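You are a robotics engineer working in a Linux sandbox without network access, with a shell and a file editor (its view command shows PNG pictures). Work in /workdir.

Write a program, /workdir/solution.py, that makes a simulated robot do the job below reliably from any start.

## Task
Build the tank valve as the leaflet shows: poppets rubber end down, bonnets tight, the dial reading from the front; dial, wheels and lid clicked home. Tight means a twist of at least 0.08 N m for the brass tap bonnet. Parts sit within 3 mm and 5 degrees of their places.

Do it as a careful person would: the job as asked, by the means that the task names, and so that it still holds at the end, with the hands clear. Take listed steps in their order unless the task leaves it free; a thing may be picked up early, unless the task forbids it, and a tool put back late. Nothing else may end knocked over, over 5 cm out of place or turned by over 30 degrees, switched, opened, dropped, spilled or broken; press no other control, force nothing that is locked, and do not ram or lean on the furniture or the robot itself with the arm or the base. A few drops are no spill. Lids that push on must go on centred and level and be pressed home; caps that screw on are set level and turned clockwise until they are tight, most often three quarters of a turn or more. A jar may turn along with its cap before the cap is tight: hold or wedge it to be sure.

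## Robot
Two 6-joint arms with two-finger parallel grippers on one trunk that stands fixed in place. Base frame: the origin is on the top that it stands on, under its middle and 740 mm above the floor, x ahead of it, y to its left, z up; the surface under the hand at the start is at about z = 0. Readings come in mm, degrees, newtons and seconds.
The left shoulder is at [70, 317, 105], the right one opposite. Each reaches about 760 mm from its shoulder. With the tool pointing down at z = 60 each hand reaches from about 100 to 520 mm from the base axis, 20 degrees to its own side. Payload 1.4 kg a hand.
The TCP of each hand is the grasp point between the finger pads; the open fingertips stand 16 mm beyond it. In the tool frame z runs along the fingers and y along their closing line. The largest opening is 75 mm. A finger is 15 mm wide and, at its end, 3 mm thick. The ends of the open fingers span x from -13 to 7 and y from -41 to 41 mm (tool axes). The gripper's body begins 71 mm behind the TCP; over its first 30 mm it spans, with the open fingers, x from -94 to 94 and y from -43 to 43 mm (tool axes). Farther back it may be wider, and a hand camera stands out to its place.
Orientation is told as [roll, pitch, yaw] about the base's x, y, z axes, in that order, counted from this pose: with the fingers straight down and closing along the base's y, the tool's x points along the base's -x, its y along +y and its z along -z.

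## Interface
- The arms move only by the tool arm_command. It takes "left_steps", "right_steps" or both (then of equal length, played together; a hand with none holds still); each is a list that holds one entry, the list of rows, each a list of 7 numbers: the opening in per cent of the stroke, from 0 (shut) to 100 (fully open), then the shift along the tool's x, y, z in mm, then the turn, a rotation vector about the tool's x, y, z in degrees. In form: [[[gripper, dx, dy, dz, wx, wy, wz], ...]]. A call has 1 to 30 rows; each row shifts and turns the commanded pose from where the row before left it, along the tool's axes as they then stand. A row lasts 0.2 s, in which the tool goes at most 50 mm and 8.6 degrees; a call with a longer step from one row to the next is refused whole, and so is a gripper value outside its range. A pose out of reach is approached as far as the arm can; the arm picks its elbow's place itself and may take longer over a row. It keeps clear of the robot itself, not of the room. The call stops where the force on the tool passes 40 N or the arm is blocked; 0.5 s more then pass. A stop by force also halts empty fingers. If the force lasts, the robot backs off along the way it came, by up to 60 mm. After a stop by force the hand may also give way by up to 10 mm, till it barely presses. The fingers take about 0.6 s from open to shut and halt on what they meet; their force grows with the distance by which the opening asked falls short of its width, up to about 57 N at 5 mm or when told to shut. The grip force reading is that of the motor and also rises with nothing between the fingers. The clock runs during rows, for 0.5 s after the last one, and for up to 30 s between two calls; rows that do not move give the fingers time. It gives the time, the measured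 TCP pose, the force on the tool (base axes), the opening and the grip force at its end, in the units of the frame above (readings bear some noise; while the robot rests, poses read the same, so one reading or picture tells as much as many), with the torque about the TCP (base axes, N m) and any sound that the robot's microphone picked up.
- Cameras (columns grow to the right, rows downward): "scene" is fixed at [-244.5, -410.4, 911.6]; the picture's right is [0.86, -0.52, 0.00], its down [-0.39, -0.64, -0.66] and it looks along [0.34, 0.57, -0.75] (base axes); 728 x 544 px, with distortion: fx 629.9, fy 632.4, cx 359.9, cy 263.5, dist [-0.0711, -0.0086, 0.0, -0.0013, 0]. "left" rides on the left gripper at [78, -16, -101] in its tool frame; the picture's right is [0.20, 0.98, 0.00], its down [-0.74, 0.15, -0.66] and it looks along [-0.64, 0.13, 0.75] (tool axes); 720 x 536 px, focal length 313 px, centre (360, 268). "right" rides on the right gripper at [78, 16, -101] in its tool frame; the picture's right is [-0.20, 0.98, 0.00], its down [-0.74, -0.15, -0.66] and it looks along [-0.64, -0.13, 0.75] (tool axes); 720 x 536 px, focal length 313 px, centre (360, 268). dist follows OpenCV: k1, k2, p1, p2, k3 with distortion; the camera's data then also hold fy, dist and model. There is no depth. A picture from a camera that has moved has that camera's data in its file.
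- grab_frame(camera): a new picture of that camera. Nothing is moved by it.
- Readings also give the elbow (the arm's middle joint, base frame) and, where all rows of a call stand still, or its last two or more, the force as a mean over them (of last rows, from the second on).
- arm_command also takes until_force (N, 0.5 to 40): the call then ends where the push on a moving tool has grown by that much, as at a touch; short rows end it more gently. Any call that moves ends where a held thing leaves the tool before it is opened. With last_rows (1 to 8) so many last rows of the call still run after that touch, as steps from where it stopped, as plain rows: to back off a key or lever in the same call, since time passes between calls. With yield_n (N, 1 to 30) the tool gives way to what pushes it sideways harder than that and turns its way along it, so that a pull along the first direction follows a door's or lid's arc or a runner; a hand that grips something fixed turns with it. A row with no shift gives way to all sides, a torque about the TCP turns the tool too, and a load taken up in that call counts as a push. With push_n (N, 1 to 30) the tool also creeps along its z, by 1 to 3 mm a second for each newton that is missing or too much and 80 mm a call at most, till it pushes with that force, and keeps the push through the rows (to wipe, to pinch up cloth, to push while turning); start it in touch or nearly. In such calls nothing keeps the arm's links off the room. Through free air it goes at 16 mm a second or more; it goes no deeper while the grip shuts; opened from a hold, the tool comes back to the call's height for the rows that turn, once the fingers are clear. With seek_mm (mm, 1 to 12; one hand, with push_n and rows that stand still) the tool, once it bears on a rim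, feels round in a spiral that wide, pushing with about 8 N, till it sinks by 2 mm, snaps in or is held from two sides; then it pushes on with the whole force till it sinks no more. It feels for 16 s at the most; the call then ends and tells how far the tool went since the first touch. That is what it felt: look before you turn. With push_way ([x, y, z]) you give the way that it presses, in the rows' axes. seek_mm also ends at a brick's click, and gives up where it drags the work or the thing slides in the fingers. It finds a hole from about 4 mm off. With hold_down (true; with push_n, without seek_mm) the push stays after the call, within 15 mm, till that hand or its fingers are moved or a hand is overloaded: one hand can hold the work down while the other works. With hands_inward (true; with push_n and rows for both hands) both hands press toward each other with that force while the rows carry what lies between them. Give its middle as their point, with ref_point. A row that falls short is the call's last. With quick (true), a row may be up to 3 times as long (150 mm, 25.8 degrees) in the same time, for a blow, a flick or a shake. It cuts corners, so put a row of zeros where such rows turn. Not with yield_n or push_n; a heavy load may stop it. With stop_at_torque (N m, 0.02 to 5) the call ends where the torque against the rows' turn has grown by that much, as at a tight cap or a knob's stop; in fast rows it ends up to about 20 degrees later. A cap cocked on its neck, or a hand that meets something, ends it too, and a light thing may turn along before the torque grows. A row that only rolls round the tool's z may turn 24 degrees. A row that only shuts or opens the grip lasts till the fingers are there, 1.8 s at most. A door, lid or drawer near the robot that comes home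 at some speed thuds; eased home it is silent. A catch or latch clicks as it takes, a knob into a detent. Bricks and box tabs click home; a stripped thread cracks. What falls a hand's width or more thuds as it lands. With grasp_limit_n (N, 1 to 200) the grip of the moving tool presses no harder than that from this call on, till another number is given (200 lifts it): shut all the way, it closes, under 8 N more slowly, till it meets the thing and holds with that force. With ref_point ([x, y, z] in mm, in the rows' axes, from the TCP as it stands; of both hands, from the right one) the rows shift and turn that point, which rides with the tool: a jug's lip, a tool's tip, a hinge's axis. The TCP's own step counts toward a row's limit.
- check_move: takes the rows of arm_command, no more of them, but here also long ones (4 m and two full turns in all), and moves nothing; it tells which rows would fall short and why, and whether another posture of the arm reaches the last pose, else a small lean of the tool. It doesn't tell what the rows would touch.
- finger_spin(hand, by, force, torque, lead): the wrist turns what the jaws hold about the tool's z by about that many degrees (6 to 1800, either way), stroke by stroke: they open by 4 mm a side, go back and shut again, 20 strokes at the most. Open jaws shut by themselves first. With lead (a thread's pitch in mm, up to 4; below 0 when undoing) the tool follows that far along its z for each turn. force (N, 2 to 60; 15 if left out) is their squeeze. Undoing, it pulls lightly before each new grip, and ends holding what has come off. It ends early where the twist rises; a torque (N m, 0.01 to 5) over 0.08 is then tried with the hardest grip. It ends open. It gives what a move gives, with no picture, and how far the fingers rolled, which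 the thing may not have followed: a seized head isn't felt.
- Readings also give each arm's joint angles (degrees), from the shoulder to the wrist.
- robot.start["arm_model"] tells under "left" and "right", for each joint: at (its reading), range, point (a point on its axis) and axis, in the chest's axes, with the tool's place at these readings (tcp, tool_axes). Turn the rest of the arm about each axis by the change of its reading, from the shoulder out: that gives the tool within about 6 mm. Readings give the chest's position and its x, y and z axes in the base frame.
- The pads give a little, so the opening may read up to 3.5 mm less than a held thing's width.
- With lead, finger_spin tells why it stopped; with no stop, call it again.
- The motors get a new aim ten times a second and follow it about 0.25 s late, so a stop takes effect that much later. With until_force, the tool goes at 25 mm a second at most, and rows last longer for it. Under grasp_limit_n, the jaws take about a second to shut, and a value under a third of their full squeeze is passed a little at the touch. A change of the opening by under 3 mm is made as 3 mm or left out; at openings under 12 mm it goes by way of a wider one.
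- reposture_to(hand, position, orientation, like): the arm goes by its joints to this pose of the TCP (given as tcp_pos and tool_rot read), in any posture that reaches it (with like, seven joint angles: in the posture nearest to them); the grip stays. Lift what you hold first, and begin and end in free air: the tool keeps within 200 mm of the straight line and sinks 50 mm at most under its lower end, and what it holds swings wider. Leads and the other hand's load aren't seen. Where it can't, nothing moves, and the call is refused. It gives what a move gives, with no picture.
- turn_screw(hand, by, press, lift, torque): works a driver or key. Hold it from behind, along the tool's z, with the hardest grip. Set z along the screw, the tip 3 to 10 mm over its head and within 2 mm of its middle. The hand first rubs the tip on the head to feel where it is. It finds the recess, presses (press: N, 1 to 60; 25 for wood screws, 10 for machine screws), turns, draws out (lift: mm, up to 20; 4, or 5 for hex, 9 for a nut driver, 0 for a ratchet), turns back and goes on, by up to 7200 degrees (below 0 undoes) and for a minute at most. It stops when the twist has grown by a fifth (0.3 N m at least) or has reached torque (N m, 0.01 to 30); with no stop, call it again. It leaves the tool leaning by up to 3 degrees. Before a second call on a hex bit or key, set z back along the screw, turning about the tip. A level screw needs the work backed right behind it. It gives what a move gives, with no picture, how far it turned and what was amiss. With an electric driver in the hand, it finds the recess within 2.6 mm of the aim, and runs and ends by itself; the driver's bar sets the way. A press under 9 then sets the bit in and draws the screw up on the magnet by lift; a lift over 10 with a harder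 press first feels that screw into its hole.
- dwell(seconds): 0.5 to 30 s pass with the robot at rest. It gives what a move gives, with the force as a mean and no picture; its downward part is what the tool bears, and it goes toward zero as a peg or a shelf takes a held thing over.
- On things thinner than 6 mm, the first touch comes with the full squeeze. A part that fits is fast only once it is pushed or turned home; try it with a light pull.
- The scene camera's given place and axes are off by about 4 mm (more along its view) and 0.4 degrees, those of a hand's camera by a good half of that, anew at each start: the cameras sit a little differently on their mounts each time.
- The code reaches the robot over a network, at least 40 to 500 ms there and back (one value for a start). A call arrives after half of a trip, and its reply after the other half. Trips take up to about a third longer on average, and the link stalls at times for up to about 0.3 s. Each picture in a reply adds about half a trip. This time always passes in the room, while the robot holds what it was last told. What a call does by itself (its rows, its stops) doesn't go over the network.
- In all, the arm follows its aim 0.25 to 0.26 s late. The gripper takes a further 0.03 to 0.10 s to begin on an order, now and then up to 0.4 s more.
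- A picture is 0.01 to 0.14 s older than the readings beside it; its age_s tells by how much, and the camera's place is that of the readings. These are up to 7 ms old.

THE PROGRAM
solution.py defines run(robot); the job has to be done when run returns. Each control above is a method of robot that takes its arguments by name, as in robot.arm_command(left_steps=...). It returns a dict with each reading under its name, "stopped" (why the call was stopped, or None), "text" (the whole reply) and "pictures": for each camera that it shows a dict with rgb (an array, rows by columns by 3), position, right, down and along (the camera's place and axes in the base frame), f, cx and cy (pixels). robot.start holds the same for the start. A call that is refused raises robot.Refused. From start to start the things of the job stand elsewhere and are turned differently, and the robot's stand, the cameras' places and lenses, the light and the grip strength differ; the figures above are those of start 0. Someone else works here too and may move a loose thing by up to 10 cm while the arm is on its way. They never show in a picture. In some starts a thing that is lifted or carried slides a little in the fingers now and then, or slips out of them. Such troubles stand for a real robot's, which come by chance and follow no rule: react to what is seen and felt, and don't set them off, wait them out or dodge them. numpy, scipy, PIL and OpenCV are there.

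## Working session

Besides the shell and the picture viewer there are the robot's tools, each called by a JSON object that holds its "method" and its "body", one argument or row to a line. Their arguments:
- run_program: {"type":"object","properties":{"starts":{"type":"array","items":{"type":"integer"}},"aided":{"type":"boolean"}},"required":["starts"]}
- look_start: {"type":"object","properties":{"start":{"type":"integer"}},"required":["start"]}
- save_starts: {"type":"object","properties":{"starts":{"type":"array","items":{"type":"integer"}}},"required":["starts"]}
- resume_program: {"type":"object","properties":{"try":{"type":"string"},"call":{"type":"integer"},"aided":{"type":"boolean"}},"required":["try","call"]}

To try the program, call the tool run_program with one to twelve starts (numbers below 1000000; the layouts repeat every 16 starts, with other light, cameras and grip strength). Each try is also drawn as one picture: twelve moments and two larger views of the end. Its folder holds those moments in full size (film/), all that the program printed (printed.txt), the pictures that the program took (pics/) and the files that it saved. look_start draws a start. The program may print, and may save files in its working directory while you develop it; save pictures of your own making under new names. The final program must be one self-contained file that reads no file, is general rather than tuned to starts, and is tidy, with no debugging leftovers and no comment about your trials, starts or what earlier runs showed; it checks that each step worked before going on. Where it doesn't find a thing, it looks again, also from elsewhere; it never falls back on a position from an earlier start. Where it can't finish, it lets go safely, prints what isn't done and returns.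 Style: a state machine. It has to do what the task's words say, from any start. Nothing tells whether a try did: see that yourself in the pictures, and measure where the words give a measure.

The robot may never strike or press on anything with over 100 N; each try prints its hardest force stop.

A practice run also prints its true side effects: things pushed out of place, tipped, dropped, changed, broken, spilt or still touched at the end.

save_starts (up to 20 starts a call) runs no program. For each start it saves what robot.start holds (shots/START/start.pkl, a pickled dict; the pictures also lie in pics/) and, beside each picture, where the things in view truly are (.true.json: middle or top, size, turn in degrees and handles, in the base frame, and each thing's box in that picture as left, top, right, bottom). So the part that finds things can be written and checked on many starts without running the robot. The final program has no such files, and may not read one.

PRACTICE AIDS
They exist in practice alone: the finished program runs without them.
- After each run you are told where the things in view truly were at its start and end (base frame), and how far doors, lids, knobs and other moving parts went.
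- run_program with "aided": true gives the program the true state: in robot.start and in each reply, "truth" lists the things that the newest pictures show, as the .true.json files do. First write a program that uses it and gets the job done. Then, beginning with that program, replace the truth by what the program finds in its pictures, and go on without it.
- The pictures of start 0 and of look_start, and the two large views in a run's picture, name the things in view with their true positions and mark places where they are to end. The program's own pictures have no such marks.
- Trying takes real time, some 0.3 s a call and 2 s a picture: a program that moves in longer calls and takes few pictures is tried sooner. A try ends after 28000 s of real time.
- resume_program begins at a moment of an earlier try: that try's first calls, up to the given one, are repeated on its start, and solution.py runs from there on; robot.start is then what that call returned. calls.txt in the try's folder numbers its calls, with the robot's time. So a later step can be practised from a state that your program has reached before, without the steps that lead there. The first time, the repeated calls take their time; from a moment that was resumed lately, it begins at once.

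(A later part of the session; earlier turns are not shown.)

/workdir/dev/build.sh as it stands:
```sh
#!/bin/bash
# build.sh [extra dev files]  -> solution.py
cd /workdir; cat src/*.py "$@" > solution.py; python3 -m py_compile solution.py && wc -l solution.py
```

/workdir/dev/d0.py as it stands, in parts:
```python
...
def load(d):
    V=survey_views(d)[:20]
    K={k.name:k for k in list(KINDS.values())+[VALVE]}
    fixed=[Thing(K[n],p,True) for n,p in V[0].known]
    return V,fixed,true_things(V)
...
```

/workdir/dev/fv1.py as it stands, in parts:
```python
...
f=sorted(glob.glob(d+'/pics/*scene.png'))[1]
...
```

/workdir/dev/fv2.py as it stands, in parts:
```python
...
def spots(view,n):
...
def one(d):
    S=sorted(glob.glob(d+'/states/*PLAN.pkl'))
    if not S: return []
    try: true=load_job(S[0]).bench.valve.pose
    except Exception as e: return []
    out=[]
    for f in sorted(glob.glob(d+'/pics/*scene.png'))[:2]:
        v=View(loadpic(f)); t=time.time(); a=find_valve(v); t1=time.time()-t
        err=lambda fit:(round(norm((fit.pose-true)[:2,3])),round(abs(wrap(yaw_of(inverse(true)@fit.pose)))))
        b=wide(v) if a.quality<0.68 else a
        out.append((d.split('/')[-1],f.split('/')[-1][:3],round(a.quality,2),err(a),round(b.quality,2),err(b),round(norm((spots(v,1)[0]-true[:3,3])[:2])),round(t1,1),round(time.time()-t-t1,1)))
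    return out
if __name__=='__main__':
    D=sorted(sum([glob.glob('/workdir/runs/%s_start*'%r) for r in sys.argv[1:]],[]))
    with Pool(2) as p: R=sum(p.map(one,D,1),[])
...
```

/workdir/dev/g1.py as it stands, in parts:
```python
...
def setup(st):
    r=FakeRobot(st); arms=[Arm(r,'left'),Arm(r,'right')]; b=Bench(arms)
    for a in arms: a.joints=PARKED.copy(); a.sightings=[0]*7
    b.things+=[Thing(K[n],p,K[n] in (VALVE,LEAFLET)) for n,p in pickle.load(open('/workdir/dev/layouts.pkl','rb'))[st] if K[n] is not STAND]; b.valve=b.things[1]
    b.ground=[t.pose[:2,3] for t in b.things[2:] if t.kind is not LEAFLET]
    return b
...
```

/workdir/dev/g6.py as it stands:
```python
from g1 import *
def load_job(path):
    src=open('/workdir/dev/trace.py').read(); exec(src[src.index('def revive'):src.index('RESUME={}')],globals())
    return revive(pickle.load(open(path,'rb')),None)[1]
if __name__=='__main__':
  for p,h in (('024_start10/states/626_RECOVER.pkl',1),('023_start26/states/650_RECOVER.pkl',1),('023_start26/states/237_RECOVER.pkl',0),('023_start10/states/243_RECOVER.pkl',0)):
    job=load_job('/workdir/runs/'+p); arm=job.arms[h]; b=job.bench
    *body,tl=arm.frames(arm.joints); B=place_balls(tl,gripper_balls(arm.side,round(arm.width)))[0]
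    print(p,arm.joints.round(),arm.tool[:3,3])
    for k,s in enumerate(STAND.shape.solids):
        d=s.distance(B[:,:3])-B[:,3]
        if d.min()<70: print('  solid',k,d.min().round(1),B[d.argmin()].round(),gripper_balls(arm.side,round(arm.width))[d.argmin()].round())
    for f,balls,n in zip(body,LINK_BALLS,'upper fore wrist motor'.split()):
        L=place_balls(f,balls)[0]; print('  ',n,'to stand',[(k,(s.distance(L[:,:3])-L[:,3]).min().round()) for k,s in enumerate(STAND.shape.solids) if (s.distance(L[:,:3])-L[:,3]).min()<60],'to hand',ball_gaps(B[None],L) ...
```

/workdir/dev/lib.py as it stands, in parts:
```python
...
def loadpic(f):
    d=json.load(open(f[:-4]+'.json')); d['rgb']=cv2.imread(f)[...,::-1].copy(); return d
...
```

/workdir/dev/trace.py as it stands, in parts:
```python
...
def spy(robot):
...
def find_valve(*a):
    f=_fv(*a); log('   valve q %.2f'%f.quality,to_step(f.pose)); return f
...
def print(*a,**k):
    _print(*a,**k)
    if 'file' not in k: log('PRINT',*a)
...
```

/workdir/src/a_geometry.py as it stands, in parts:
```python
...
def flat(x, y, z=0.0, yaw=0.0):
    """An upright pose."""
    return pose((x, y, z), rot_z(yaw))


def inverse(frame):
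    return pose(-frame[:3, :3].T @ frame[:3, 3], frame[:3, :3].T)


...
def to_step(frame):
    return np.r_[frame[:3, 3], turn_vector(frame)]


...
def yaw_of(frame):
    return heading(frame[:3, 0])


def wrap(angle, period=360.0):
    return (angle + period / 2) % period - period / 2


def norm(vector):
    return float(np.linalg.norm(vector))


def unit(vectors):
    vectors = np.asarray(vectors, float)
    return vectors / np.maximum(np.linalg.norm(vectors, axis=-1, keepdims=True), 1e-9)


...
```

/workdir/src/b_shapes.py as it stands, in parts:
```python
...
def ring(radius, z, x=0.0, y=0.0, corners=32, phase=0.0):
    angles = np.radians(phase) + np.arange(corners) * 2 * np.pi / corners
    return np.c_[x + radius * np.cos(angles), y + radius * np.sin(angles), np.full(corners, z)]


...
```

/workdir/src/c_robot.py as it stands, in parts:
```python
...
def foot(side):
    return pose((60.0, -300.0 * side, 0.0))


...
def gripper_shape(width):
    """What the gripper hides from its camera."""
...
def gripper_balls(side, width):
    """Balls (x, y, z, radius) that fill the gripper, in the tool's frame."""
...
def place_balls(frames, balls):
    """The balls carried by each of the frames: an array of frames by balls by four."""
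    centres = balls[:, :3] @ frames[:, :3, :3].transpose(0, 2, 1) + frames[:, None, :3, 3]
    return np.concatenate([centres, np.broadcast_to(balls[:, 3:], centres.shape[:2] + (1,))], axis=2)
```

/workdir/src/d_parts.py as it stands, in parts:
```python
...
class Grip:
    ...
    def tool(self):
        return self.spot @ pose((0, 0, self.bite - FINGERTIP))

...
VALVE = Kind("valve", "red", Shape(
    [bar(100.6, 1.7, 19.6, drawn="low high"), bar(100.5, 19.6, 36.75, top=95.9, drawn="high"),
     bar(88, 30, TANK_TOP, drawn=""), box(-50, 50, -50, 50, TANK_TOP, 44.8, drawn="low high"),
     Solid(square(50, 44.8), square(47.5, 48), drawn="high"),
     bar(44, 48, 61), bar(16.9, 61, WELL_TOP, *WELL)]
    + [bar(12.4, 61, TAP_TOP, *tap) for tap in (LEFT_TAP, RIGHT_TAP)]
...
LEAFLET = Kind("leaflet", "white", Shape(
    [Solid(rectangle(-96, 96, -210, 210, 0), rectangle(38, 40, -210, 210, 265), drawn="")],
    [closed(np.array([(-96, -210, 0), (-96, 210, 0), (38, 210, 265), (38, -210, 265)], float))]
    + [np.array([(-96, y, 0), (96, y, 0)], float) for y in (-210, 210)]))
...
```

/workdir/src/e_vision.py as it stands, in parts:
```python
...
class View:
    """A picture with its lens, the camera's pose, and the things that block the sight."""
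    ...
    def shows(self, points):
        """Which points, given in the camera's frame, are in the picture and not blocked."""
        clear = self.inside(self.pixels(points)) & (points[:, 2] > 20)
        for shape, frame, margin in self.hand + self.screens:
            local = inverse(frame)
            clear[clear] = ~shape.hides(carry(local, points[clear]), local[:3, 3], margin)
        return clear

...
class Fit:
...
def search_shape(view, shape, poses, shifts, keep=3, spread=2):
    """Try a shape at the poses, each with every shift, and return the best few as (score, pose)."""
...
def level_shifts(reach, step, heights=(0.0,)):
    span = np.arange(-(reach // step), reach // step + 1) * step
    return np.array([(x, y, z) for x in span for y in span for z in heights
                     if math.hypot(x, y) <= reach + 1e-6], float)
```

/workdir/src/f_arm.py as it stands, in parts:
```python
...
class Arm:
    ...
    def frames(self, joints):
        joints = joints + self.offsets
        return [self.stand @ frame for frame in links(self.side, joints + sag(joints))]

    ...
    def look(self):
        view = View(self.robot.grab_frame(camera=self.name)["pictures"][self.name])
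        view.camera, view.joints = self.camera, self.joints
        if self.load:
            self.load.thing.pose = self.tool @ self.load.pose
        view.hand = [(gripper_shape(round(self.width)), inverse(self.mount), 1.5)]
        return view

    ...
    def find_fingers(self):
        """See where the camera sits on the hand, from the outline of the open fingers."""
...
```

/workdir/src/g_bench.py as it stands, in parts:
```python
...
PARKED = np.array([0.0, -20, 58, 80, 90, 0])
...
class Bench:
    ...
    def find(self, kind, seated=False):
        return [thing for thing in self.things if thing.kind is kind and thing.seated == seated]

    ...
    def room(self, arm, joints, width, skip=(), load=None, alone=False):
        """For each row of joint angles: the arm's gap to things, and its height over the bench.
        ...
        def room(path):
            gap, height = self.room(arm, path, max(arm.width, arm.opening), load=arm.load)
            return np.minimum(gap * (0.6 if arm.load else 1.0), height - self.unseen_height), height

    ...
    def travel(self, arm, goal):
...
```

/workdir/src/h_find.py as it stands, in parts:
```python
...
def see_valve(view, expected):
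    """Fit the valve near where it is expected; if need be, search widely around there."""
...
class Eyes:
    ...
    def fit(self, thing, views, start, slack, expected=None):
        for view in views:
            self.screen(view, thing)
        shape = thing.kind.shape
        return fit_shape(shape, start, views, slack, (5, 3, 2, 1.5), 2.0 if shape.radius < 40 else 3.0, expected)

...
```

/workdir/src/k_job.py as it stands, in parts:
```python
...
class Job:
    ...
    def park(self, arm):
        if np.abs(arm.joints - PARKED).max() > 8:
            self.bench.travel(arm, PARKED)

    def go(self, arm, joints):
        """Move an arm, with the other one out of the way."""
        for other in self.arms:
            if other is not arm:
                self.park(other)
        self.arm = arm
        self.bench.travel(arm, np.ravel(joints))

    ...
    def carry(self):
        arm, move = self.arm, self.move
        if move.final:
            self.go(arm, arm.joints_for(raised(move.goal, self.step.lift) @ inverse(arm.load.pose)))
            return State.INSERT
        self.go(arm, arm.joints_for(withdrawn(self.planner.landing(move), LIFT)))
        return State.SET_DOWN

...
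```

```bash
cd /workdir; cat > dev/lk1.py <<'E'
"""which lookout poses show the valve wherever it may stand"""
from g6 import *
b=setup(1); arm=b.arms[1]; pic=loadpic('/workdir/runs/035_start206/pics/010_right.png'); v=View(pic)
v.hand=[(gripper_shape(15), inverse(arm.mount), 1.5)]
places=np.array([(x,y,0) for x in range(260,561,50) for y in range(-450,101,50)],float)
pts=np.vstack([ring(100,30,corners=10),ring(45,60,corners=10)])
C=[]
for q in itertools.product((-50,-25,0,25,50,75),(-25,-15,-5,5),(70,80,90,100,110),(85,),(60,90,120),(-105,-70,-35,0,35,70,105)):
    q=np.array(q,float); tool=arm.frames(q)[-1][0]
    B=place_balls(tool,gripper_balls(arm.side,15))[0]
    if (B[:,2]-B[:,3]).min()<150 or (np.linalg.norm(B[:,:2]-foot(1)[:2,3],axis=1)+B[:,3]).max()>380: continue
    if b.room(arm,q,15,alone=True)[0][0]<25: continue
    cam=tool@arm.mount; P=(places[:,None]+pts).reshape(-1,3)
    seen=v.shows(carry(inverse(cam),P)).reshape(len(places),-1).mean(1)
    d=cam[:3,3]-places; ok=(seen>0.84)&(unit(d)[:,2]>0.5)&(np.linalg.norm(d,axis=1)<560)
    C.append((q,ok,tool[:3,3]))
print(len(C)); left=np.ones(len(places),bool)
for k in range(6):
    q,ok,t=max(C,key=lambda c:(c[1]&left).sum()+0.01*c[1].sum()); left&=~ok; print(q,ok.sum(),left.sum(),t.round())
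    for row in ok.reshape(7,-1)[::-1]: print('    ',''.join('#' if o else '.' for o in row[::-1]))
E
cd dev; OMP_NUM_THREADS=1 python3 lk1.py; sed -n '/def room/,/^$/p;/def travel/,/def vantages/p' ../src/g_bench.py; grep -n "LEAFLET\b" ../src/*.py
```

```text
    def room(self, arm, joints, width, skip=(), load=None, alone=False):
        """For each row of joint angles: the arm's gap to things, and its height over the bench.

        def room(path):
            gap, height = self.room(arm, path, max(arm.width, arm.opening), load=arm.load)
            return np.minimum(gap * (0.6 if arm.load else 1.0), height - self.unseen_height), height

    def travel(self, arm, goal):
        def short_by():
            step = to_step(inverse(arm.tool) @ arm.frames(goal)[-1][0])
            return max(norm(step[:3]), 2 * norm(step[3:]))

        if joint_room(goal) <= 0:
            raise Setback(f"the {arm.name} arm cannot reach that pose")
        if short_by() < 5:
            return
        waypoints = self.route(arm, goal)
        if waypoints is None:
            raise Setback(f"there is no clear way for the {arm.name} arm")
        stopped = arm.follow(waypoints)
        arm.pause()
        if not stopped and 10 < short_by() < 40:
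            stopped = arm.glide(arm.frames(goal)[-1][0], 5, until_force=12)
        if stopped or short_by() > 15:
            raise Setback(f"the {arm.name} arm did not arrive ({stopped})")

    def vantages(self, arm, target, distances, count=1500, room=25.0, alone=False):
../src/d_parts.py:111:LEAFLET = Kind("leaflet", "white", Shape(
../src/g_bench.py:44:        for leaflet in self.find(LEAFLET, seated=True):
../src/g_bench.py:54:            if thing.kind not in (STAND, LEAFLET) and (thing.seated or thing.kind is BLOCK):
../src/g_bench.py:65:        firm = support.kind is BLOCK or support.seated and support.kind is not LEAFLET
../src/h_find.py:40:    found = search_shape(view, LEAFLET.shape, poses, shifts @ valve[:3, :3].T, keep=4)
../src/h_find.py:41:    fits = [fit_shape(LEAFLET.shape, start, [view], (10, 10, 4, 0.7, 0.7, 3), (5, 3, 2))
../src/k_job.py:94:        self.bench.things += [valve, Thing(LEAFLET, flat(*fit.pose[:2, 3], 0, yaw_of(fit.pose)), True)]Traceback (most recent call last):
  File "/workdir/dev/lk1.py", line 10, in <module>
    B=place_balls(tool,gripper_balls(arm.side,15))[0]
      ~~~~~~~~~~~^^^^^^^^^^^^^^^^^^^^^^^^^^^^^^^^^
  File "/workdir/src/c_robot.py", line 134, in place_balls
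    centres = balls[:, :3] @ frames[:, :3, :3].transpose(0, 2, 1) + frames[:, None, :3, 3]
                             ~~~~~~^^^^^^^^^^^
IndexError: too many indices for array: array is 2-dimensional, but 3 were indexed
```

```bash
cd /workdir/dev; sed -i 's/place_balls(tool,/place_balls(tool[None],/' lk1.py; OMP_NUM_THREADS=1 python3 lk1.py; cat > fv3.py <<'E'
"""the leaflet as each run took it to be, in the valve's frame, by layout"""
from g6 import *
L=pickle.load(open('/workdir/dev/layouts.pkl','rb'))
for d in sorted(sum([glob.glob('/workdir/runs/%s_start*'%r) for r in sys.argv[1:]],[])):
    S=sorted(glob.glob(d+'/states/*PLAN.pkl'))
    try: b=load_job(S[0]).bench
    except Exception: continue
    st=int(d.split('start')[1]); true=[p for n,p in L[st%16] if n=='leaflet'][0]
    e=to_step(inverse(true)@b.find(LEAFLET,True)[0].pose)
    if norm(e[:2])>22 or abs(e[5])>4: print(d,e.round())
E
OMP_NUM_THREADS=1 python3 fv3.py 025 027 029 031 032 035; sed -n 108,118p ../src/d_parts.py; sed -n 36,125p ../src/g_bench.py
```

```text
1699
[ 25. -15.  90.  85.  90.   0.] 54 30 [ 253. -210.  241.]
     .......#####
     .##....#####
     #####.######
     ###########.
     ##########..
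     ########....
     .##.........
[ 50. -25. 100.  85. 120.  70.] 50 8 [ 222. -180.  236.]
     .########...
     ..########..
     ...#########
     ....########
     .....#######
     ......######
     ........####
[50.  5. 80. 85. 90. 70.] 32 1 [227. -37. 210.]
     ##..........
     ##..........
     ##..........
     ##..........
     ##.......##.
     #####.#####.
     .##########.
[ 25. -25. 100.  85.  90.   0.] 52 0 [ 213. -228.  225.]
     ........###.
     ........####
     .##....#####
     ####...#####
     ######.####.
     ###########.
     ########....
[ 25. -15.  90.  85.  90.   0.] 54 0 [ 253. -210.  241.]
     .......#####
     .##....#####
     #####.######
     ###########.
     ##########..
     ########....
     .##.........
[ 25. -15.  90.  85.  90.   0.] 54 0 [ 253. -210.  241.]
     .......#####
     .##....#####
     #####.######
     ###########.
     ##########..
     ########....
     .##.........
/workdir/runs/025_start144 [ 8. 21.  0.  0.  0.  1.]
/workdir/runs/025_start146 [-22.   3.   0.   0.   0.  -2.]
/workdir/runs/025_start149 [-24.   0.   0.   0.   0.  -0.]
/workdir/runs/025_start153 [-13. -19.   0.   0.   0.  -4.]
/workdir/runs/027_start155 [35. 10.  0.  0.  0. -0.]
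/workdir/runs/027_start158 [ 25. -10.   0.   0.   0.   0.]
/workdir/runs/027_start160 [20. 15.  0.  0.  0.  1.]
/workdir/runs/029_start166 [-8. 24.  0.  0.  0. -0.]
/workdir/runs/029_start172 [ 10. -27.   0.   0.   0.   0.]
/workdir/runs/029_start175 [-15.  22.   0.   0.   0.   1.]
/workdir/runs/029_start177 [ 3. 27.  0.  0.  0.  2.]
/workdir/runs/031_start180 [-12.  28.   0.   0.   0.   1.]
/workdir/runs/031_start184 [-22.  -6.   0.   0.   0.   0.]
/workdir/runs/031_start187 [25.  0.  0.  0.  0. -1.]
/workdir/runs/032_start190 [19. 17.  0.  0.  0.  1.]
/workdir/runs/032_start200 [ 11. -31.   0.   0.   0.   0.]
/workdir/runs/035_start203 [ 47. -12.   0.   0.   0.  -2.]
/workdir/runs/035_start206 [27. -0.  0.  0.  0. -1.]
/workdir/runs/035_start211 [ 24. -17.   0.   0.   0.  -2.]
/workdir/runs/035_start212 [ 25. -21.   0.   0.   0.   3.]
    [closed(circle(10.1, WELL_TOP, *WELL))]
    + [closed(circle(8.1, TAP_TOP, *tap)) for tap in (LEFT_TAP, RIGHT_TAP)]))

LEAFLET = Kind("leaflet", "white", Shape(
    [Solid(rectangle(-96, 96, -210, 210, 0), rectangle(38, 40, -210, 210, 265), drawn="")],
    [closed(np.array([(-96, -210, 0), (-96, 210, 0), (38, 210, 265), (38, -210, 265)], float))]
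    + [np.array([(-96, y, 0), (96, y, 0)], float) for y in (-210, 210)]))

STAND = Kind("robot's stand", "black", Shape(
    [bar(60, 0, 110), bar(32, 110, 560), bar(120, 560, 760, 20)]
    + [solid for y in (-300, 300) for solid in (box(26, 100, y - 101, y + 101, 0, 6), bar(45, 6, 125, 65, y))]))

    def base(self, step):
        return self.find(step.base, seated=True)[0]

    def within(self, points):
        """Which points lie where loose things can be: on the bench, and not behind the leaflet."""
        places = carry(inverse(self.valve.pose), points)[..., :2]
        inside = ((places - 10 > BENCH_LOW) & (places + 10 < BENCH_HIGH)).all(axis=-1)
        for leaflet in self.find(LEAFLET, seated=True):
            x, y, _ = np.moveaxis(carry(inverse(leaflet.pose), points), -1, 0)
            inside &= (x < -95) | (np.abs(y) > 205)
        return inside

    def floor(self, points):
        """The height of the bench, or of the known things on it, under each point."""
        places = np.reshape(points, (-1, 3)) * (1, 1, 0)
        heights = np.zeros(len(places))
        for thing in self.things:
            if thing.kind not in (STAND, LEAFLET) and (thing.seated or thing.kind is BLOCK):
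                local, shape = inverse(thing.pose), thing.kind.shape
                near = np.flatnonzero(np.linalg.norm((places - thing.middle)[:, :2], axis=1) < shape.radius)
                for solid in shape.solids:
                    shares = solid.crossing(carry(local, places[near]), carry(local, thing.middle + UP * 1e5), 0.0)
                    heights[near] = np.maximum(heights[near], shares * 1e5)
        return heights.reshape(np.shape(points)[:-1])

    def carries(self, support, thing):
        """Whether a thing lies on the valve or the block, or against it."""
        gap = support.kind.shape.distance(carry(inverse(support.pose), thing.middle[None]))[0]
        firm = support.kind is BLOCK or support.seated and support.kind is not LEAFLET
        return firm and gap < thing.kind.shape.radius

    def gap(self, point):
        return self.gaps(np.r_[point, 0][None])

    def free_spots(self, thing):
        """Places with room for a thing, within the stretch of bench that things were seen on."""
        anchors = [self.valve.pose[:2, 3]] + [foot(arm.side)[:2, 3] for arm in self.arms]
        outline = ConvexHull(np.array(self.ground + anchors)).equations
        spots = np.array([(x, y, 20.0) for x in range(120, 520, 30) for y in range(-510, 511, 30)])
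        spots = spots[(spots[:, :2] @ outline[:, :2].T + outline[:, 2]).max(axis=1) < 0]
        room = np.min([other.kind.shape.distance(carry(inverse(other.pose), spots))
                       for other in self.things if other is not thing], axis=0)
        room -= thing.kind.shape.size[:2].max() / 2
        found = []
        for index in np.argsort(-room):
            if room[index] > 20 and all(norm(spots[index, :2] - spot) > 65 for spot in found):
                found.append(spots[index, :2])
        return found[:14]

    def gaps(self, balls, skip=()):
        """For each row of balls, the least gap to the things and to the walls."""
        centres, radii = balls[..., :3].reshape(-1, 3), balls[..., 3].ravel()
        gaps = np.full(len(centres), FAR)
        if self.valve:
            x, y, _ = carry(inverse(self.valve.pose), centres).T
            gaps = np.minimum(gaps, np.minimum(BENCH_HIGH[0] - x, y - BENCH_LOW[1]) - radii)
        for thing in self.things:
            if thing in skip:
                continue
            shape, local = thing.kind.shape, carry(inverse(thing.pose), centres)
            near = np.flatnonzero(shape.box_distance(local) - radii < np.minimum(gaps, FAR / 2))
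            if len(near):
                gaps[near] = np.minimum(gaps[near], shape.distance(local[near]) - radii[near])
        return gaps.reshape(balls.shape[:-1]).min(axis=-1)

    def room(self, arm, joints, width, skip=(), load=None, alone=False):
        """For each row of joint angles: the arm's gap to things, and its height over the bench.

        alone: reckon with the other arm parked, wherever it is now.
        """
        *body, tools = arm.frames(joints)
        hand = gripper_balls(arm.side, round(width))
        if load:
            skin, skip = carry(load.pose, load.thing.kind.shape.skin), [load.thing]
            hand = np.vstack([hand, np.c_[skin, np.ones(len(skin))]])
        hand = place_balls(tools, hand)
        body = [place_balls(frames, balls) for frames, balls in zip(body, LINK_BALLS)]
        moving = np.concatenate([hand] + body[1:], axis=1)
        coarse = moving[:, (moving[0, :, 3] > 7) | (np.arange(moving.shape[1]) % 5 == 0)]
        other = next(each for each in self.arms if each is not arm)
        *others, other_tool = other.frames(PARKED if alone else other.joints)
        other_hand = gripper_balls(other.side, round(other.width))
        standing = np.vstack([place_balls(f, balls)[0] for f, balls in zip(others, LINK_BALLS)]
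                             + [place_balls(other_tool, other_hand[other_hand[:, 3] > 12][::2])[0]])
        gaps = [self.gaps(moving, skip), ball_gaps(coarse, standing),
                ball_gaps(hand[:, hand[0, :, 3] > 7], body[0])]
        return np.min(gaps, axis=0), (moving[..., 2] - moving[..., 3]).min(axis=1)

    def risen(self, arm, joints, height):
```

```bash
cd /workdir; cat > dev/x_look.py <<'E'


# ---- dev only: pictures from the lookouts ----
def run(robot):
    spy(robot); job=Job(robot); out=[]
    for arm in job.arms:
        arm.find_fingers(); arm.opening=15; job.bench.travel(arm,PARKED)
    for arm in job.arms:
        for q in ((25,-15,90,85,90,0),(50,-25,100,85,120,70)):
            job.go(arm,np.array(q,float)); v=arm.look(); out.append((arm.name,v.rgb,v.focal,v.centre,v.camera,v.hand[0][1],arm.width))
    job.park(arm)
    pickle.dump(out,open('look.pkl','wb'))
E
dev/build.sh dev/trace.py dev/x_look.py
```

```text
2791 solution.py
```

{"method": "run_program", "body": {
  "starts": [176,177,179,182,184,186,189,190]
}}

```text
start 176: the program ran to its end; ended at 39 s after 22 calls; force stops 0; side effects: none; picture: runs/036_start176/film.png
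truly, at the start (base frame, mm): tap poppet middle [156.0, 453.0, 24.0], turned -73.0 degrees; tap poppet middle [168.0, 415.0, 24.0], turned -73.0 degrees; gauge magnet rotor middle [340.0, 667.0, 10.0], turned -47.0 degrees; yellow valve housing middle [380.0, 0.0, 38.0], turned -169.0 degrees; vent hose stub middle [245.0, 59.0, 19.0], turned 179.0 degrees; vent hose stub middle [126.0, -158.0, 19.0], turned -62.0 degrees; brass tap bonnet middle [268.0, 510.0, 11.0], turned 38.0 degrees; red hand wheel middle [478.0, 231.0, 8.0], turned -73.0 degrees; brass tap bonnet middle [217.0, 573.0, 11.0], turned -135.0 degrees; green hand wheel middle [89.0, 641.0, 8.0], turned -93.0 degrees; level dial middle [302.0, 571.0, 8.0], turned -82.0 degrees; clear housing lid middle [426.0, 495.0, 14.0], turned -82.0 degrees; small drilled block middle [162.0, 434.0, 11.0], turned -73.0 degrees
truly, at the end (base frame, mm): tap poppet middle [156.0, 453.0, 24.0], turned -73.0 degrees; tap poppet middle [168.0, 415.0, 24.0], turned -73.0 degrees; gauge magnet rotor middle [340.0, 667.0, 10.0], turned -47.0 degrees; yellow valve housing middle [380.0, 0.0, 38.0], turned -169.0 degrees; vent hose stub middle [245.0, 59.0, 19.0], turned 179.0 degrees; brass tap bonnet middle [268.0, 510.0, 11.0], turned 38.0 degrees; red hand wheel middle [478.0, 231.0, 8.0], turned -73.0 degrees; brass tap bonnet middle [217.0, 573.0, 11.0], turned -135.0 degrees; green hand wheel middle [89.0, 641.0, 8.0], turned -93.0 degrees; level dial middle [302.0, 571.0, 8.0], turned -82.0 degrees; clear housing lid middle [426.0, 495.0, 14.0], turned -82.0 degrees

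start 177: the program ran to its end; ended at 38 s after 22 calls; force stops 0; side effects: none; picture: runs/036_start177/film.png
truly, at the start (base frame, mm): tap poppet middle [187.0, -86.0, 24.0], turned -94.0 degrees; tap poppet middle [333.0, -135.0, 14.0], turned -8.0 degrees; gauge magnet rotor middle [323.0, -50.0, 10.0], turned 23.0 degrees; yellow valve housing middle [135.0, -530.0, 38.0], turned 45.0 degrees; vent hose stub middle [374.0, -459.0, 19.0], turned 172.0 degrees; vent hose stub middle [199.0, -747.0, 19.0], turned 72.0 degrees; brass tap bonnet middle [275.0, -43.0, 16.0], turned -129.0 degrees; red hand wheel middle [406.0, -183.0, 8.0], turned 66.0 degrees; brass tap bonnet middle [188.0, 34.0, 11.0], turned 152.0 degrees; green hand wheel middle [382.0, 188.0, 8.0], turned -90.0 degrees; level dial middle [358.0, 63.0, 8.0], turned -79.0 degrees; clear housing lid middle [520.0, 37.0, 14.0], turned -76.0 degrees; tank valve leaflet middle [596.0, -353.0, 133.0], turned -91.0 degrees; small drilled block middle [186.0, -106.0, 11.0], turned -94.0 degrees
truly, at the end (base frame, mm): tap poppet middle [187.0, -86.0, 24.0], turned -94.0 degrees; tap poppet middle [333.0, -135.0, 14.0], turned -8.0 degrees; gauge magnet rotor middle [323.0, -50.0, 10.0], turned 23.0 degrees; yellow valve housing middle [135.0, -530.0, 38.0], turned 45.0 degrees; vent hose stub middle [374.0, -459.0, 19.0], turned 172.0 degrees; vent hose stub middle [199.0, -747.0, 19.0], turned 72.0 degrees; brass tap bonnet middle [275.0, -43.0, 16.0], turned -129.0 degrees; red hand wheel middle [406.0, -183.0, 8.0], turned 66.0 degrees; brass tap bonnet middle [188.0, 34.0, 11.0], turned 152.0 degrees; green hand wheel middle [382.0, 188.0, 8.0], turned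 -90.0 degrees; level dial middle [358.0, 63.0, 8.0], turned -79.0 degrees; clear housing lid middle [520.0, 37.0, 14.0], turned -76.0 degrees

start 179: the program ran to its end; ended at 44 s after 23 calls; force stops 0; side effects: none; picture: runs/036_start179/film.png
truly, at the start (base frame, mm): tap poppet middle [174.0, 80.0, 24.0], turned -76.0 degrees; tap poppet middle [192.0, -69.0, 14.0], turned 35.0 degrees; yellow valve housing middle [425.0, -323.0, 38.0], turned -149.0 degrees; vent hose stub middle [406.0, -459.0, 19.0], turned 43.0 degrees; vent hose stub middle [125.0, -496.0, 19.0], turned -94.0 degrees; brass tap bonnet middle [328.0, 185.0, 16.0], turned -104.0 degrees; red hand wheel middle [129.0, -86.0, 8.0], turned -86.0 degrees; brass tap bonnet middle [173.0, 272.0, 11.0], turned 11.0 degrees; green hand wheel middle [50.0, 98.0, 8.0], turned 27.0 degrees; level dial middle [321.0, 236.0, 8.0], turned -94.0 degrees; clear housing lid middle [446.0, 119.0, 14.0], turned 174.0 degrees; tank valve leaflet middle [653.0, -135.0, 133.0], turned -91.0 degrees; small drilled block middle [179.0, 60.0, 11.0], turned -76.0 degrees
truly, at the end (base frame, mm): tap poppet middle [192.0, -69.0, 14.0], turned 35.0 degrees; gauge magnet rotor middle [414.0, 0.0, 10.0], turned -63.0 degrees; yellow valve housing middle [425.0, -323.0, 38.0], turned -149.0 degrees; vent hose stub middle [406.0, -459.0, 19.0], turned 43.0 degrees; vent hose stub middle [125.0, -496.0, 19.0], turned -94.0 degrees; brass tap bonnet middle [328.0, 185.0, 16.0], turned -104.0 degrees; brass tap bonnet middle [173.0, 272.0, 11.0], turned 11.0 degrees; green hand wheel middle [50.0, 98.0, 8.0], turned 27.0 degrees; level dial middle [321.0, 236.0, 8.0], turned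 -94.0 degrees; clear housing lid middle [446.0, 119.0, 14.0], turned 174.0 degrees

start 182: the program ran to its end; ended at 37 s after 22 calls; force stops 0; side effects: none; picture: runs/036_start182/film.png
truly, at the start (base frame, mm): tap poppet middle [168.0, -63.0, 24.0], turned -96.0 degrees; tap poppet middle [281.0, -34.0, 14.0], turned 34.0 degrees; gauge magnet rotor middle [289.0, 95.0, 10.0], turned -34.0 degrees; yellow valve housing middle [107.0, -619.0, 38.0], turned -116.0 degrees; vent hose stub middle [303.0, -653.0, 19.0], turned 57.0 degrees; vent hose stub middle [243.0, -303.0, 19.0], turned -65.0 degrees; brass tap bonnet middle [294.0, 15.0, 16.0], turned -74.0 degrees; red hand wheel middle [507.0, -83.0, 8.0], turned -110.0 degrees; brass tap bonnet middle [266.0, 176.0, 11.0], turned 154.0 degrees; green hand wheel middle [203.0, 80.0, 8.0], turned 170.0 degrees; level dial middle [402.0, 35.0, 8.0], turned -96.0 degrees; clear housing lid middle [556.0, 137.0, 14.0], turned -109.0 degrees; tank valve leaflet middle [537.0, -414.0, 133.0], turned -98.0 degrees; small drilled block middle [166.0, -82.0, 11.0], turned -96.0 degrees
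truly, at the end (base frame, mm): tap poppet middle [168.0, -63.0, 24.0], turned -96.0 degrees; yellow valve housing middle [107.0, -619.0, 38.0], turned -116.0 degrees; vent hose stub middle [303.0, -653.0, 19.0], turned 57.0 degrees; vent hose stub middle [243.0, -303.0, 19.0], turned -65.0 degrees; red hand wheel middle [507.0, -83.0, 8.0], turned -110.0 degrees; brass tap bonnet middle [266.0, 176.0, 11.0], turned 154.0 degrees; green hand wheel middle [203.0, 80.0, 8.0], turned 170.0 degrees; level dial middle [402.0, 35.0, 8.0], turned -96.0 degrees; clear housing lid middle [556.0, 137.0, 14.0], turned -109.0 degrees

start 184: the program ran to its end; ended at 38 s after 23 calls; force stops 0; side effects: none; picture: runs/036_start184/film.png
truly, at the start (base frame, mm): gauge magnet rotor middle [447.0, 79.0, 10.0], turned -122.0 degrees; yellow valve housing middle [422.0, -243.0, 38.0], turned 71.0 degrees; vent hose stub middle [294.0, -362.0, 19.0], turned -177.0 degrees; vent hose stub middle [158.0, -210.0, 19.0], turned -14.0 degrees; red hand wheel middle [160.0, 91.0, 8.0], turned 33.0 degrees; brass tap bonnet middle [172.0, 406.0, 11.0], turned -15.0 degrees; green hand wheel middle [463.0, 196.0, 8.0], turned 21.0 degrees; level dial middle [382.0, 410.0, 8.0], turned 67.0 degrees; clear housing lid middle [519.0, 334.0, 14.0], turned 18.0 degrees; small drilled block middle [315.0, 192.0, 11.0], turned -58.0 degrees; tank valve leaflet middle [662.0, -111.0, 133.0], turned -92.0 degrees
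truly, at the end (base frame, mm): tap poppet middle [304.0, 209.0, 24.0], turned -58.0 degrees; tap poppet middle [239.0, 108.0, 14.0], turned -70.0 degrees; gauge magnet rotor middle [447.0, 79.0, 10.0], turned -122.0 degrees; yellow valve housing middle [422.0, -243.0, 38.0], turned 71.0 degrees; brass tap bonnet middle [180.0, 203.0, 16.0], turned -97.0 degrees; red hand wheel middle [160.0, 91.0, 8.0], turned 33.0 degrees; brass tap bonnet middle [172.0, 406.0, 11.0], turned -15.0 degrees; green hand wheel middle [463.0, 196.0, 8.0], turned 21.0 degrees; level dial middle [382.0, 410.0, 8.0], turned 67.0 degrees; clear housing lid middle [519.0, 334.0, 14.0], turned 18.0 degrees; small drilled block middle [315.0, 192.0, 11.0], turned -58.0 degrees

start 186: the program ran to its end; ended at 38 s after 23 calls; force stops 0; side effects: none; picture: runs/036_start186/film.png
truly, at the start (base frame, mm): tap poppet middle [372.0, -285.0, 24.0], turned -28.0 degrees; tap poppet middle [408.0, -304.0, 24.0], turned -28.0 degrees; gauge magnet rotor middle [254.0, -361.0, 10.0], turned -95.0 degrees; yellow valve housing middle [753.0, 14.0, 38.0], turned -171.0 degrees; vent hose stub middle [615.0, -125.0, 19.0], turned -141.0 degrees; vent hose stub middle [750.0, -116.0, 19.0], turned -120.0 degrees; brass tap bonnet middle [221.0, -121.0, 16.0], turned -10.0 degrees; red hand wheel middle [318.0, -23.0, 8.0], turned 99.0 degrees; brass tap bonnet middle [121.0, -170.0, 11.0], turned -95.0 degrees; green hand wheel middle [313.0, -101.0, 8.0], turned 142.0 degrees; level dial middle [109.0, -92.0, 8.0], turned -1.0 degrees; clear housing lid middle [221.0, 137.0, 14.0], turned 46.0 degrees; small drilled block middle [390.0, -294.0, 11.0], turned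 -28.0 degrees; tank valve leaflet middle [595.0, 227.0, 133.0], turned -4.0 degrees
truly, at the end (base frame, mm): tap poppet middle [372.0, -285.0, 24.0], turned -28.0 degrees; tap poppet middle [408.0, -304.0, 24.0], turned -28.0 degrees; gauge magnet rotor middle [254.0, -361.0, 10.0], turned -95.0 degrees; yellow valve housing middle [753.0, 14.0, 38.0], turned -171.0 degrees; vent hose stub middle [615.0, -125.0, 19.0], turned -141.0 degrees; vent hose stub middle [750.0, -116.0, 19.0], turned -120.0 degrees; brass tap bonnet middle [221.0, -121.0, 16.0], turned -10.0 degrees; red hand wheel middle [318.0, -23.0, 8.0], turned 99.0 degrees; brass tap bonnet middle [121.0, -170.0, 11.0], turned -95.0 degrees; green hand wheel middle [313.0, -101.0, 8.0], turned 142.0 degrees; level dial middle [109.0, -92.0, 8.0], turned -1.0 degrees; clear housing lid middle [221.0, 137.0, 14.0], turned 46.0 degrees; small drilled block middle [390.0, -294.0, 11.0], turned -28.0 degrees

start 189: the program ran to its end; ended at 38 s after 22 calls; force stops 0; side effects: none; picture: runs/036_start189/film.png
truly, at the start (base frame, mm): tap poppet middle [343.0, 198.0, 24.0], turned -76.0 degrees; tap poppet middle [195.0, 52.0, 14.0], turned -32.0 degrees; gauge magnet rotor middle [97.0, 68.0, 10.0], turned -91.0 degrees; yellow valve housing middle [275.0, -241.0, 38.0], turned -123.0 degrees; vent hose stub middle [414.0, -225.0, 19.0], turned -68.0 degrees; vent hose stub middle [465.0, -409.0, 19.0], turned -30.0 degrees; brass tap bonnet middle [180.0, 197.0, 16.0], turned -120.0 degrees; red hand wheel middle [460.0, -96.0, 8.0], turned -166.0 degrees; brass tap bonnet middle [160.0, 357.0, 11.0], turned 24.0 degrees; green hand wheel middle [461.0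, 48.0, 8.0], turned -164.0 degrees; level dial middle [219.0, 416.0, 8.0], turned 135.0 degrees; clear housing lid middle [481.0, 376.0, 14.0], turned 107.0 degrees; small drilled block middle [348.0, 179.0, 11.0], turned -76.0 degrees; tank valve leaflet middle [617.0, -28.0, 133.0], turned -92.0 degrees
truly, at the end (base frame, mm): tap poppet middle [343.0, 198.0, 24.0], turned -76.0 degrees; yellow valve housing middle [275.0, -241.0, 38.0], turned -123.0 degrees; vent hose stub middle [414.0, -225.0, 19.0], turned -68.0 degrees; vent hose stub middle [465.0, -409.0, 19.0], turned -30.0 degrees; brass tap bonnet middle [180.0, 197.0, 16.0], turned -120.0 degrees; brass tap bonnet middle [160.0, 357.0, 11.0], turned 24.0 degrees; green hand wheel middle [461.0, 48.0, 8.0], turned -164.0 degrees; level dial middle [219.0, 416.0, 8.0], turned 135.0 degrees; clear housing lid middle [481.0, 376.0, 14.0], turned 107.0 degrees; small drilled block middle [348.0, 179.0, 11.0], turned -76.0 degrees

start 190: the program ran to its end; ended at 36 s after 22 calls; force stops 0; side effects: none; picture: runs/036_start190/film.png
truly, at the start (base frame, mm): tap poppet middle [128.0, -10.0, 24.0], turned -119.0 degrees; tap poppet middle [109.0, -45.0, 24.0], turned -119.0 degrees; gauge magnet rotor middle [336.0, -13.0, 10.0], turned 57.0 degrees; yellow valve housing middle [83.0, -614.0, 38.0], turned 24.0 degrees; vent hose stub middle [409.0, -454.0, 19.0], turned 54.0 degrees; vent hose stub middle [267.0, -313.0, 19.0], turned 66.0 degrees; brass tap bonnet middle [173.0, 106.0, 16.0], turned -85.0 degrees; red hand wheel middle [341.0, -84.0, 8.0], turned 81.0 degrees; brass tap bonnet middle [380.0, 244.0, 11.0], turned 87.0 degrees; green hand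 wheel middle [149.0, -208.0, 8.0], turned 24.0 degrees; level dial middle [265.0, 206.0, 8.0], turned -152.0 degrees; clear housing lid middle [480.0, 112.0, 14.0], turned -64.0 degrees; tank valve leaflet middle [624.0, -258.0, 133.0], turned -85.0 degrees; small drilled block middle [118.0, -27.0, 11.0], turned -119.0 degrees
truly, at the end (base frame, mm): tap poppet middle [128.0, -10.0, 24.0], turned -119.0 degrees; tap poppet middle [109.0, -45.0, 24.0], turned -119.0 degrees; gauge magnet rotor middle [336.0, -13.0, 10.0], turned 57.0 degrees; yellow valve housing middle [83.0, -614.0, 38.0], turned 24.0 degrees; vent hose stub middle [409.0, -454.0, 19.0], turned 54.0 degrees; vent hose stub middle [267.0, -313.0, 19.0], turned 66.0 degrees; brass tap bonnet middle [173.0, 106.0, 16.0], turned -85.0 degrees; red hand wheel middle [341.0, -84.0, 8.0], turned 81.0 degrees; brass tap bonnet middle [380.0, 244.0, 11.0], turned 87.0 degrees; green hand wheel middle [149.0, -208.0, 8.0], turned 24.0 degrees; level dial middle [265.0, 206.0, 8.0], turned -152.0 degrees; clear housing lid middle [480.0, 112.0, 14.0], turned -64.0 degrees
```

```bash
cd /workdir; dev/build.sh dev/trace.py; cat > dev/fv4.py <<'E'
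from fv2 import *
L=pickle.load(open('/workdir/dev/layouts.pkl','rb'))
def views(d):
    out=[]
    for name,rgb,focal,centre,camera,hand,width in pickle.load(open(d+'/look.pkl','rb')):
        v=View(dict(rgb=rgb,f=focal[0],fy=focal[1],cx=centre[0],cy=centre[1],position=camera[:3,3],right=camera[:3,0],down=camera[:3,1],along=camera[:3,2]))
        v.hand=[(gripper_shape(round(width)),hand,1.5)]; out.append(v)
    return out
def rough(view):
    found=[]
    for spot in spots(view,2):
        poses = [flat(*spot[:2], 0, yaw) for yaw in range(0, 360, 10)]
        found+=search_shape(view, VALVE.shape, poses, level_shifts(48, 4, range(-40,41,10)), keep=4, spread=2)
    return max((see_valve(view,start) for _,start in found),key=lambda f:f.quality,default=Fit(np.eye(4),0,0,0))
def one(d):
    true=[p for n,p in L[int(d.split('start')[1])%16] if n=='valve'][0]; out=[]
    err=lambda fit:(round(norm((fit.pose-true)[:2,3])),round(abs(wrap(yaw_of(inverse(true)@fit.pose)))))
    for k,v in enumerate(views(d)):
        seen=v.shows(carry(inverse(v.camera)@true,np.vstack([ring(100,30,corners=10),ring(45,60,corners=10)]))).mean()
        a=find_valve(v,(20,20,20,5,5,8)); t=time.time(); b=rough(v)
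        out.append((d[-3:],k,'seen %.2f'%seen,'old %.2f'%a.quality,err(a),'new %.2f'%b.quality,err(b),b.points,'spot',round(norm((spots(v,1)[0]-true[:3,3])[:2])),'%.0fs'%(time.time()-t)))
    return out
if __name__=='__main__':
    D=sorted(glob.glob('/workdir/runs/036_start*'))
    im=np.vstack([np.hstack([cv2.resize(v.rgb,(360,268)) for v in views(d)]) for d in D[:6:2]]); cv2.imwrite('/workdir/v/a.png',im[...,::-1])
    with Pool(2) as p:
        for R in p.imap(one,D):
            for r in R: print(*r)
E
cd dev; time OMP_NUM_THREADS=1 timeout 570 python3 fv4.py
```

```text
2779 solution.py
176 0 seen 0.85 old 0.79 (13, 3) new 0.79 (13, 3) 777 spot 21 10s
176 1 seen 0.90 old 0.80 (9, 2) new 0.80 (9, 2) 810 spot 13 7s
176 2 seen 0.60 old 0.79 (13, 0) new 0.79 (13, 0) 252 spot 10 7s
176 3 seen 0.00 old 0.35 (404, 179) new 0.60 (426, 93) 49 spot 390 10s
177 0 seen 0.45 old 0.41 (63, 36) new 0.90 (23, 178) 102 spot 109 6s
177 1 seen 0.00 old 0.50 (1113, 81) new 0.58 (1131, 110) 30 spot 1094 4s
177 2 seen 0.80 old 0.83 (5, 1) new 0.83 (5, 1) 709 spot 9 9s
177 3 seen 1.00 old 0.85 (7, 0) new 0.85 (7, 0) 798 spot 19 8s
179 0 seen 1.00 old 0.55 (36, 179) new 0.90 (27, 5) 599 spot 53 8s
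179 1 seen 0.00 old 0.38 (429, 78) new 0.80 (591, 141) 27 spot 438 8s
179 2 seen 0.90 old 0.84 (9, 1) new 0.84 (9, 1) 762 spot 16 7s
179 3 seen 0.50 old 0.89 (11, 0) new 0.89 (11, 0) 306 spot 8 5s
182 0 seen 0.75 old 0.50 (35, 171) new 0.90 (30, 4) 512 spot 40 7s
182 1 seen 0.00 old 0.29 (186, 101) new 0.38 (264, 111) 106 spot 194 7s
182 2 seen 0.90 old 0.82 (16, 0) new 0.82 (16, 0) 726 spot 17 6s
182 3 seen 0.85 old 0.82 (17, 0) new 0.83 (17, 0) 718 spot 21 5s
184 0 seen 1.00 old 0.89 (16, 1) new 0.89 (16, 1) 738 spot 16 5s
184 1 seen 0.05 old 0.37 (433, 160) new 0.54 (569, 107) 267 spot 453 5s
184 2 seen 1.00 old 0.79 (11, 1) new 0.79 (11, 2) 745 spot 20 6s
184 3 seen 0.10 old 0.88 (22, 42) new 0.88 (29, 40) 55 spot 172 4s
186 0 seen 1.00 old 0.44 (16, 89) new 0.89 (18, 1) 532 spot 30 6s
186 1 seen 0.50 old 0.91 (22, 1) new 0.91 (22, 1) 203 spot 129 6s
186 2 seen 0.75 old 0.65 (23, 90) new 0.88 (14, 2) 408 spot 15 5s
186 3 seen 1.00 old 0.88 (20, 2) new 0.89 (20, 2) 609 spot 21 5s
189 0 seen 1.00 old 0.88 (20, 0) new 0.89 (20, 0) 757 spot 30 5s
189 1 seen 0.10 old 0.33 (359, 171) new 0.42 (392, 135) 424 spot 191 6s
189 2 seen 1.00 old 0.48 (20, 7) new 0.84 (21, 1) 695 spot 23 4s
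189 3 seen 0.10 old 0.40 (628, 59) new 0.56 (760, 173) 219 spot 218 5s
190 0 seen 0.75 old 0.52 (28, 87) new 0.85 (22, 1) 433 spot 64 5s
190 1 seen 0.00 old 0.45 (329, 168) new 0.56 (342, 78) 92 spot 319 4s
190 2 seen 0.90 old 0.86 (11, 1) new 0.86 (11, 1) 812 spot 24 4s
190 3 seen 0.85 old 0.49 (19, 178) new 0.88 (21, 1) 720 spot 31 3s
real	1m48.981s
user	3m24.905s
sys	0m7.821s
```

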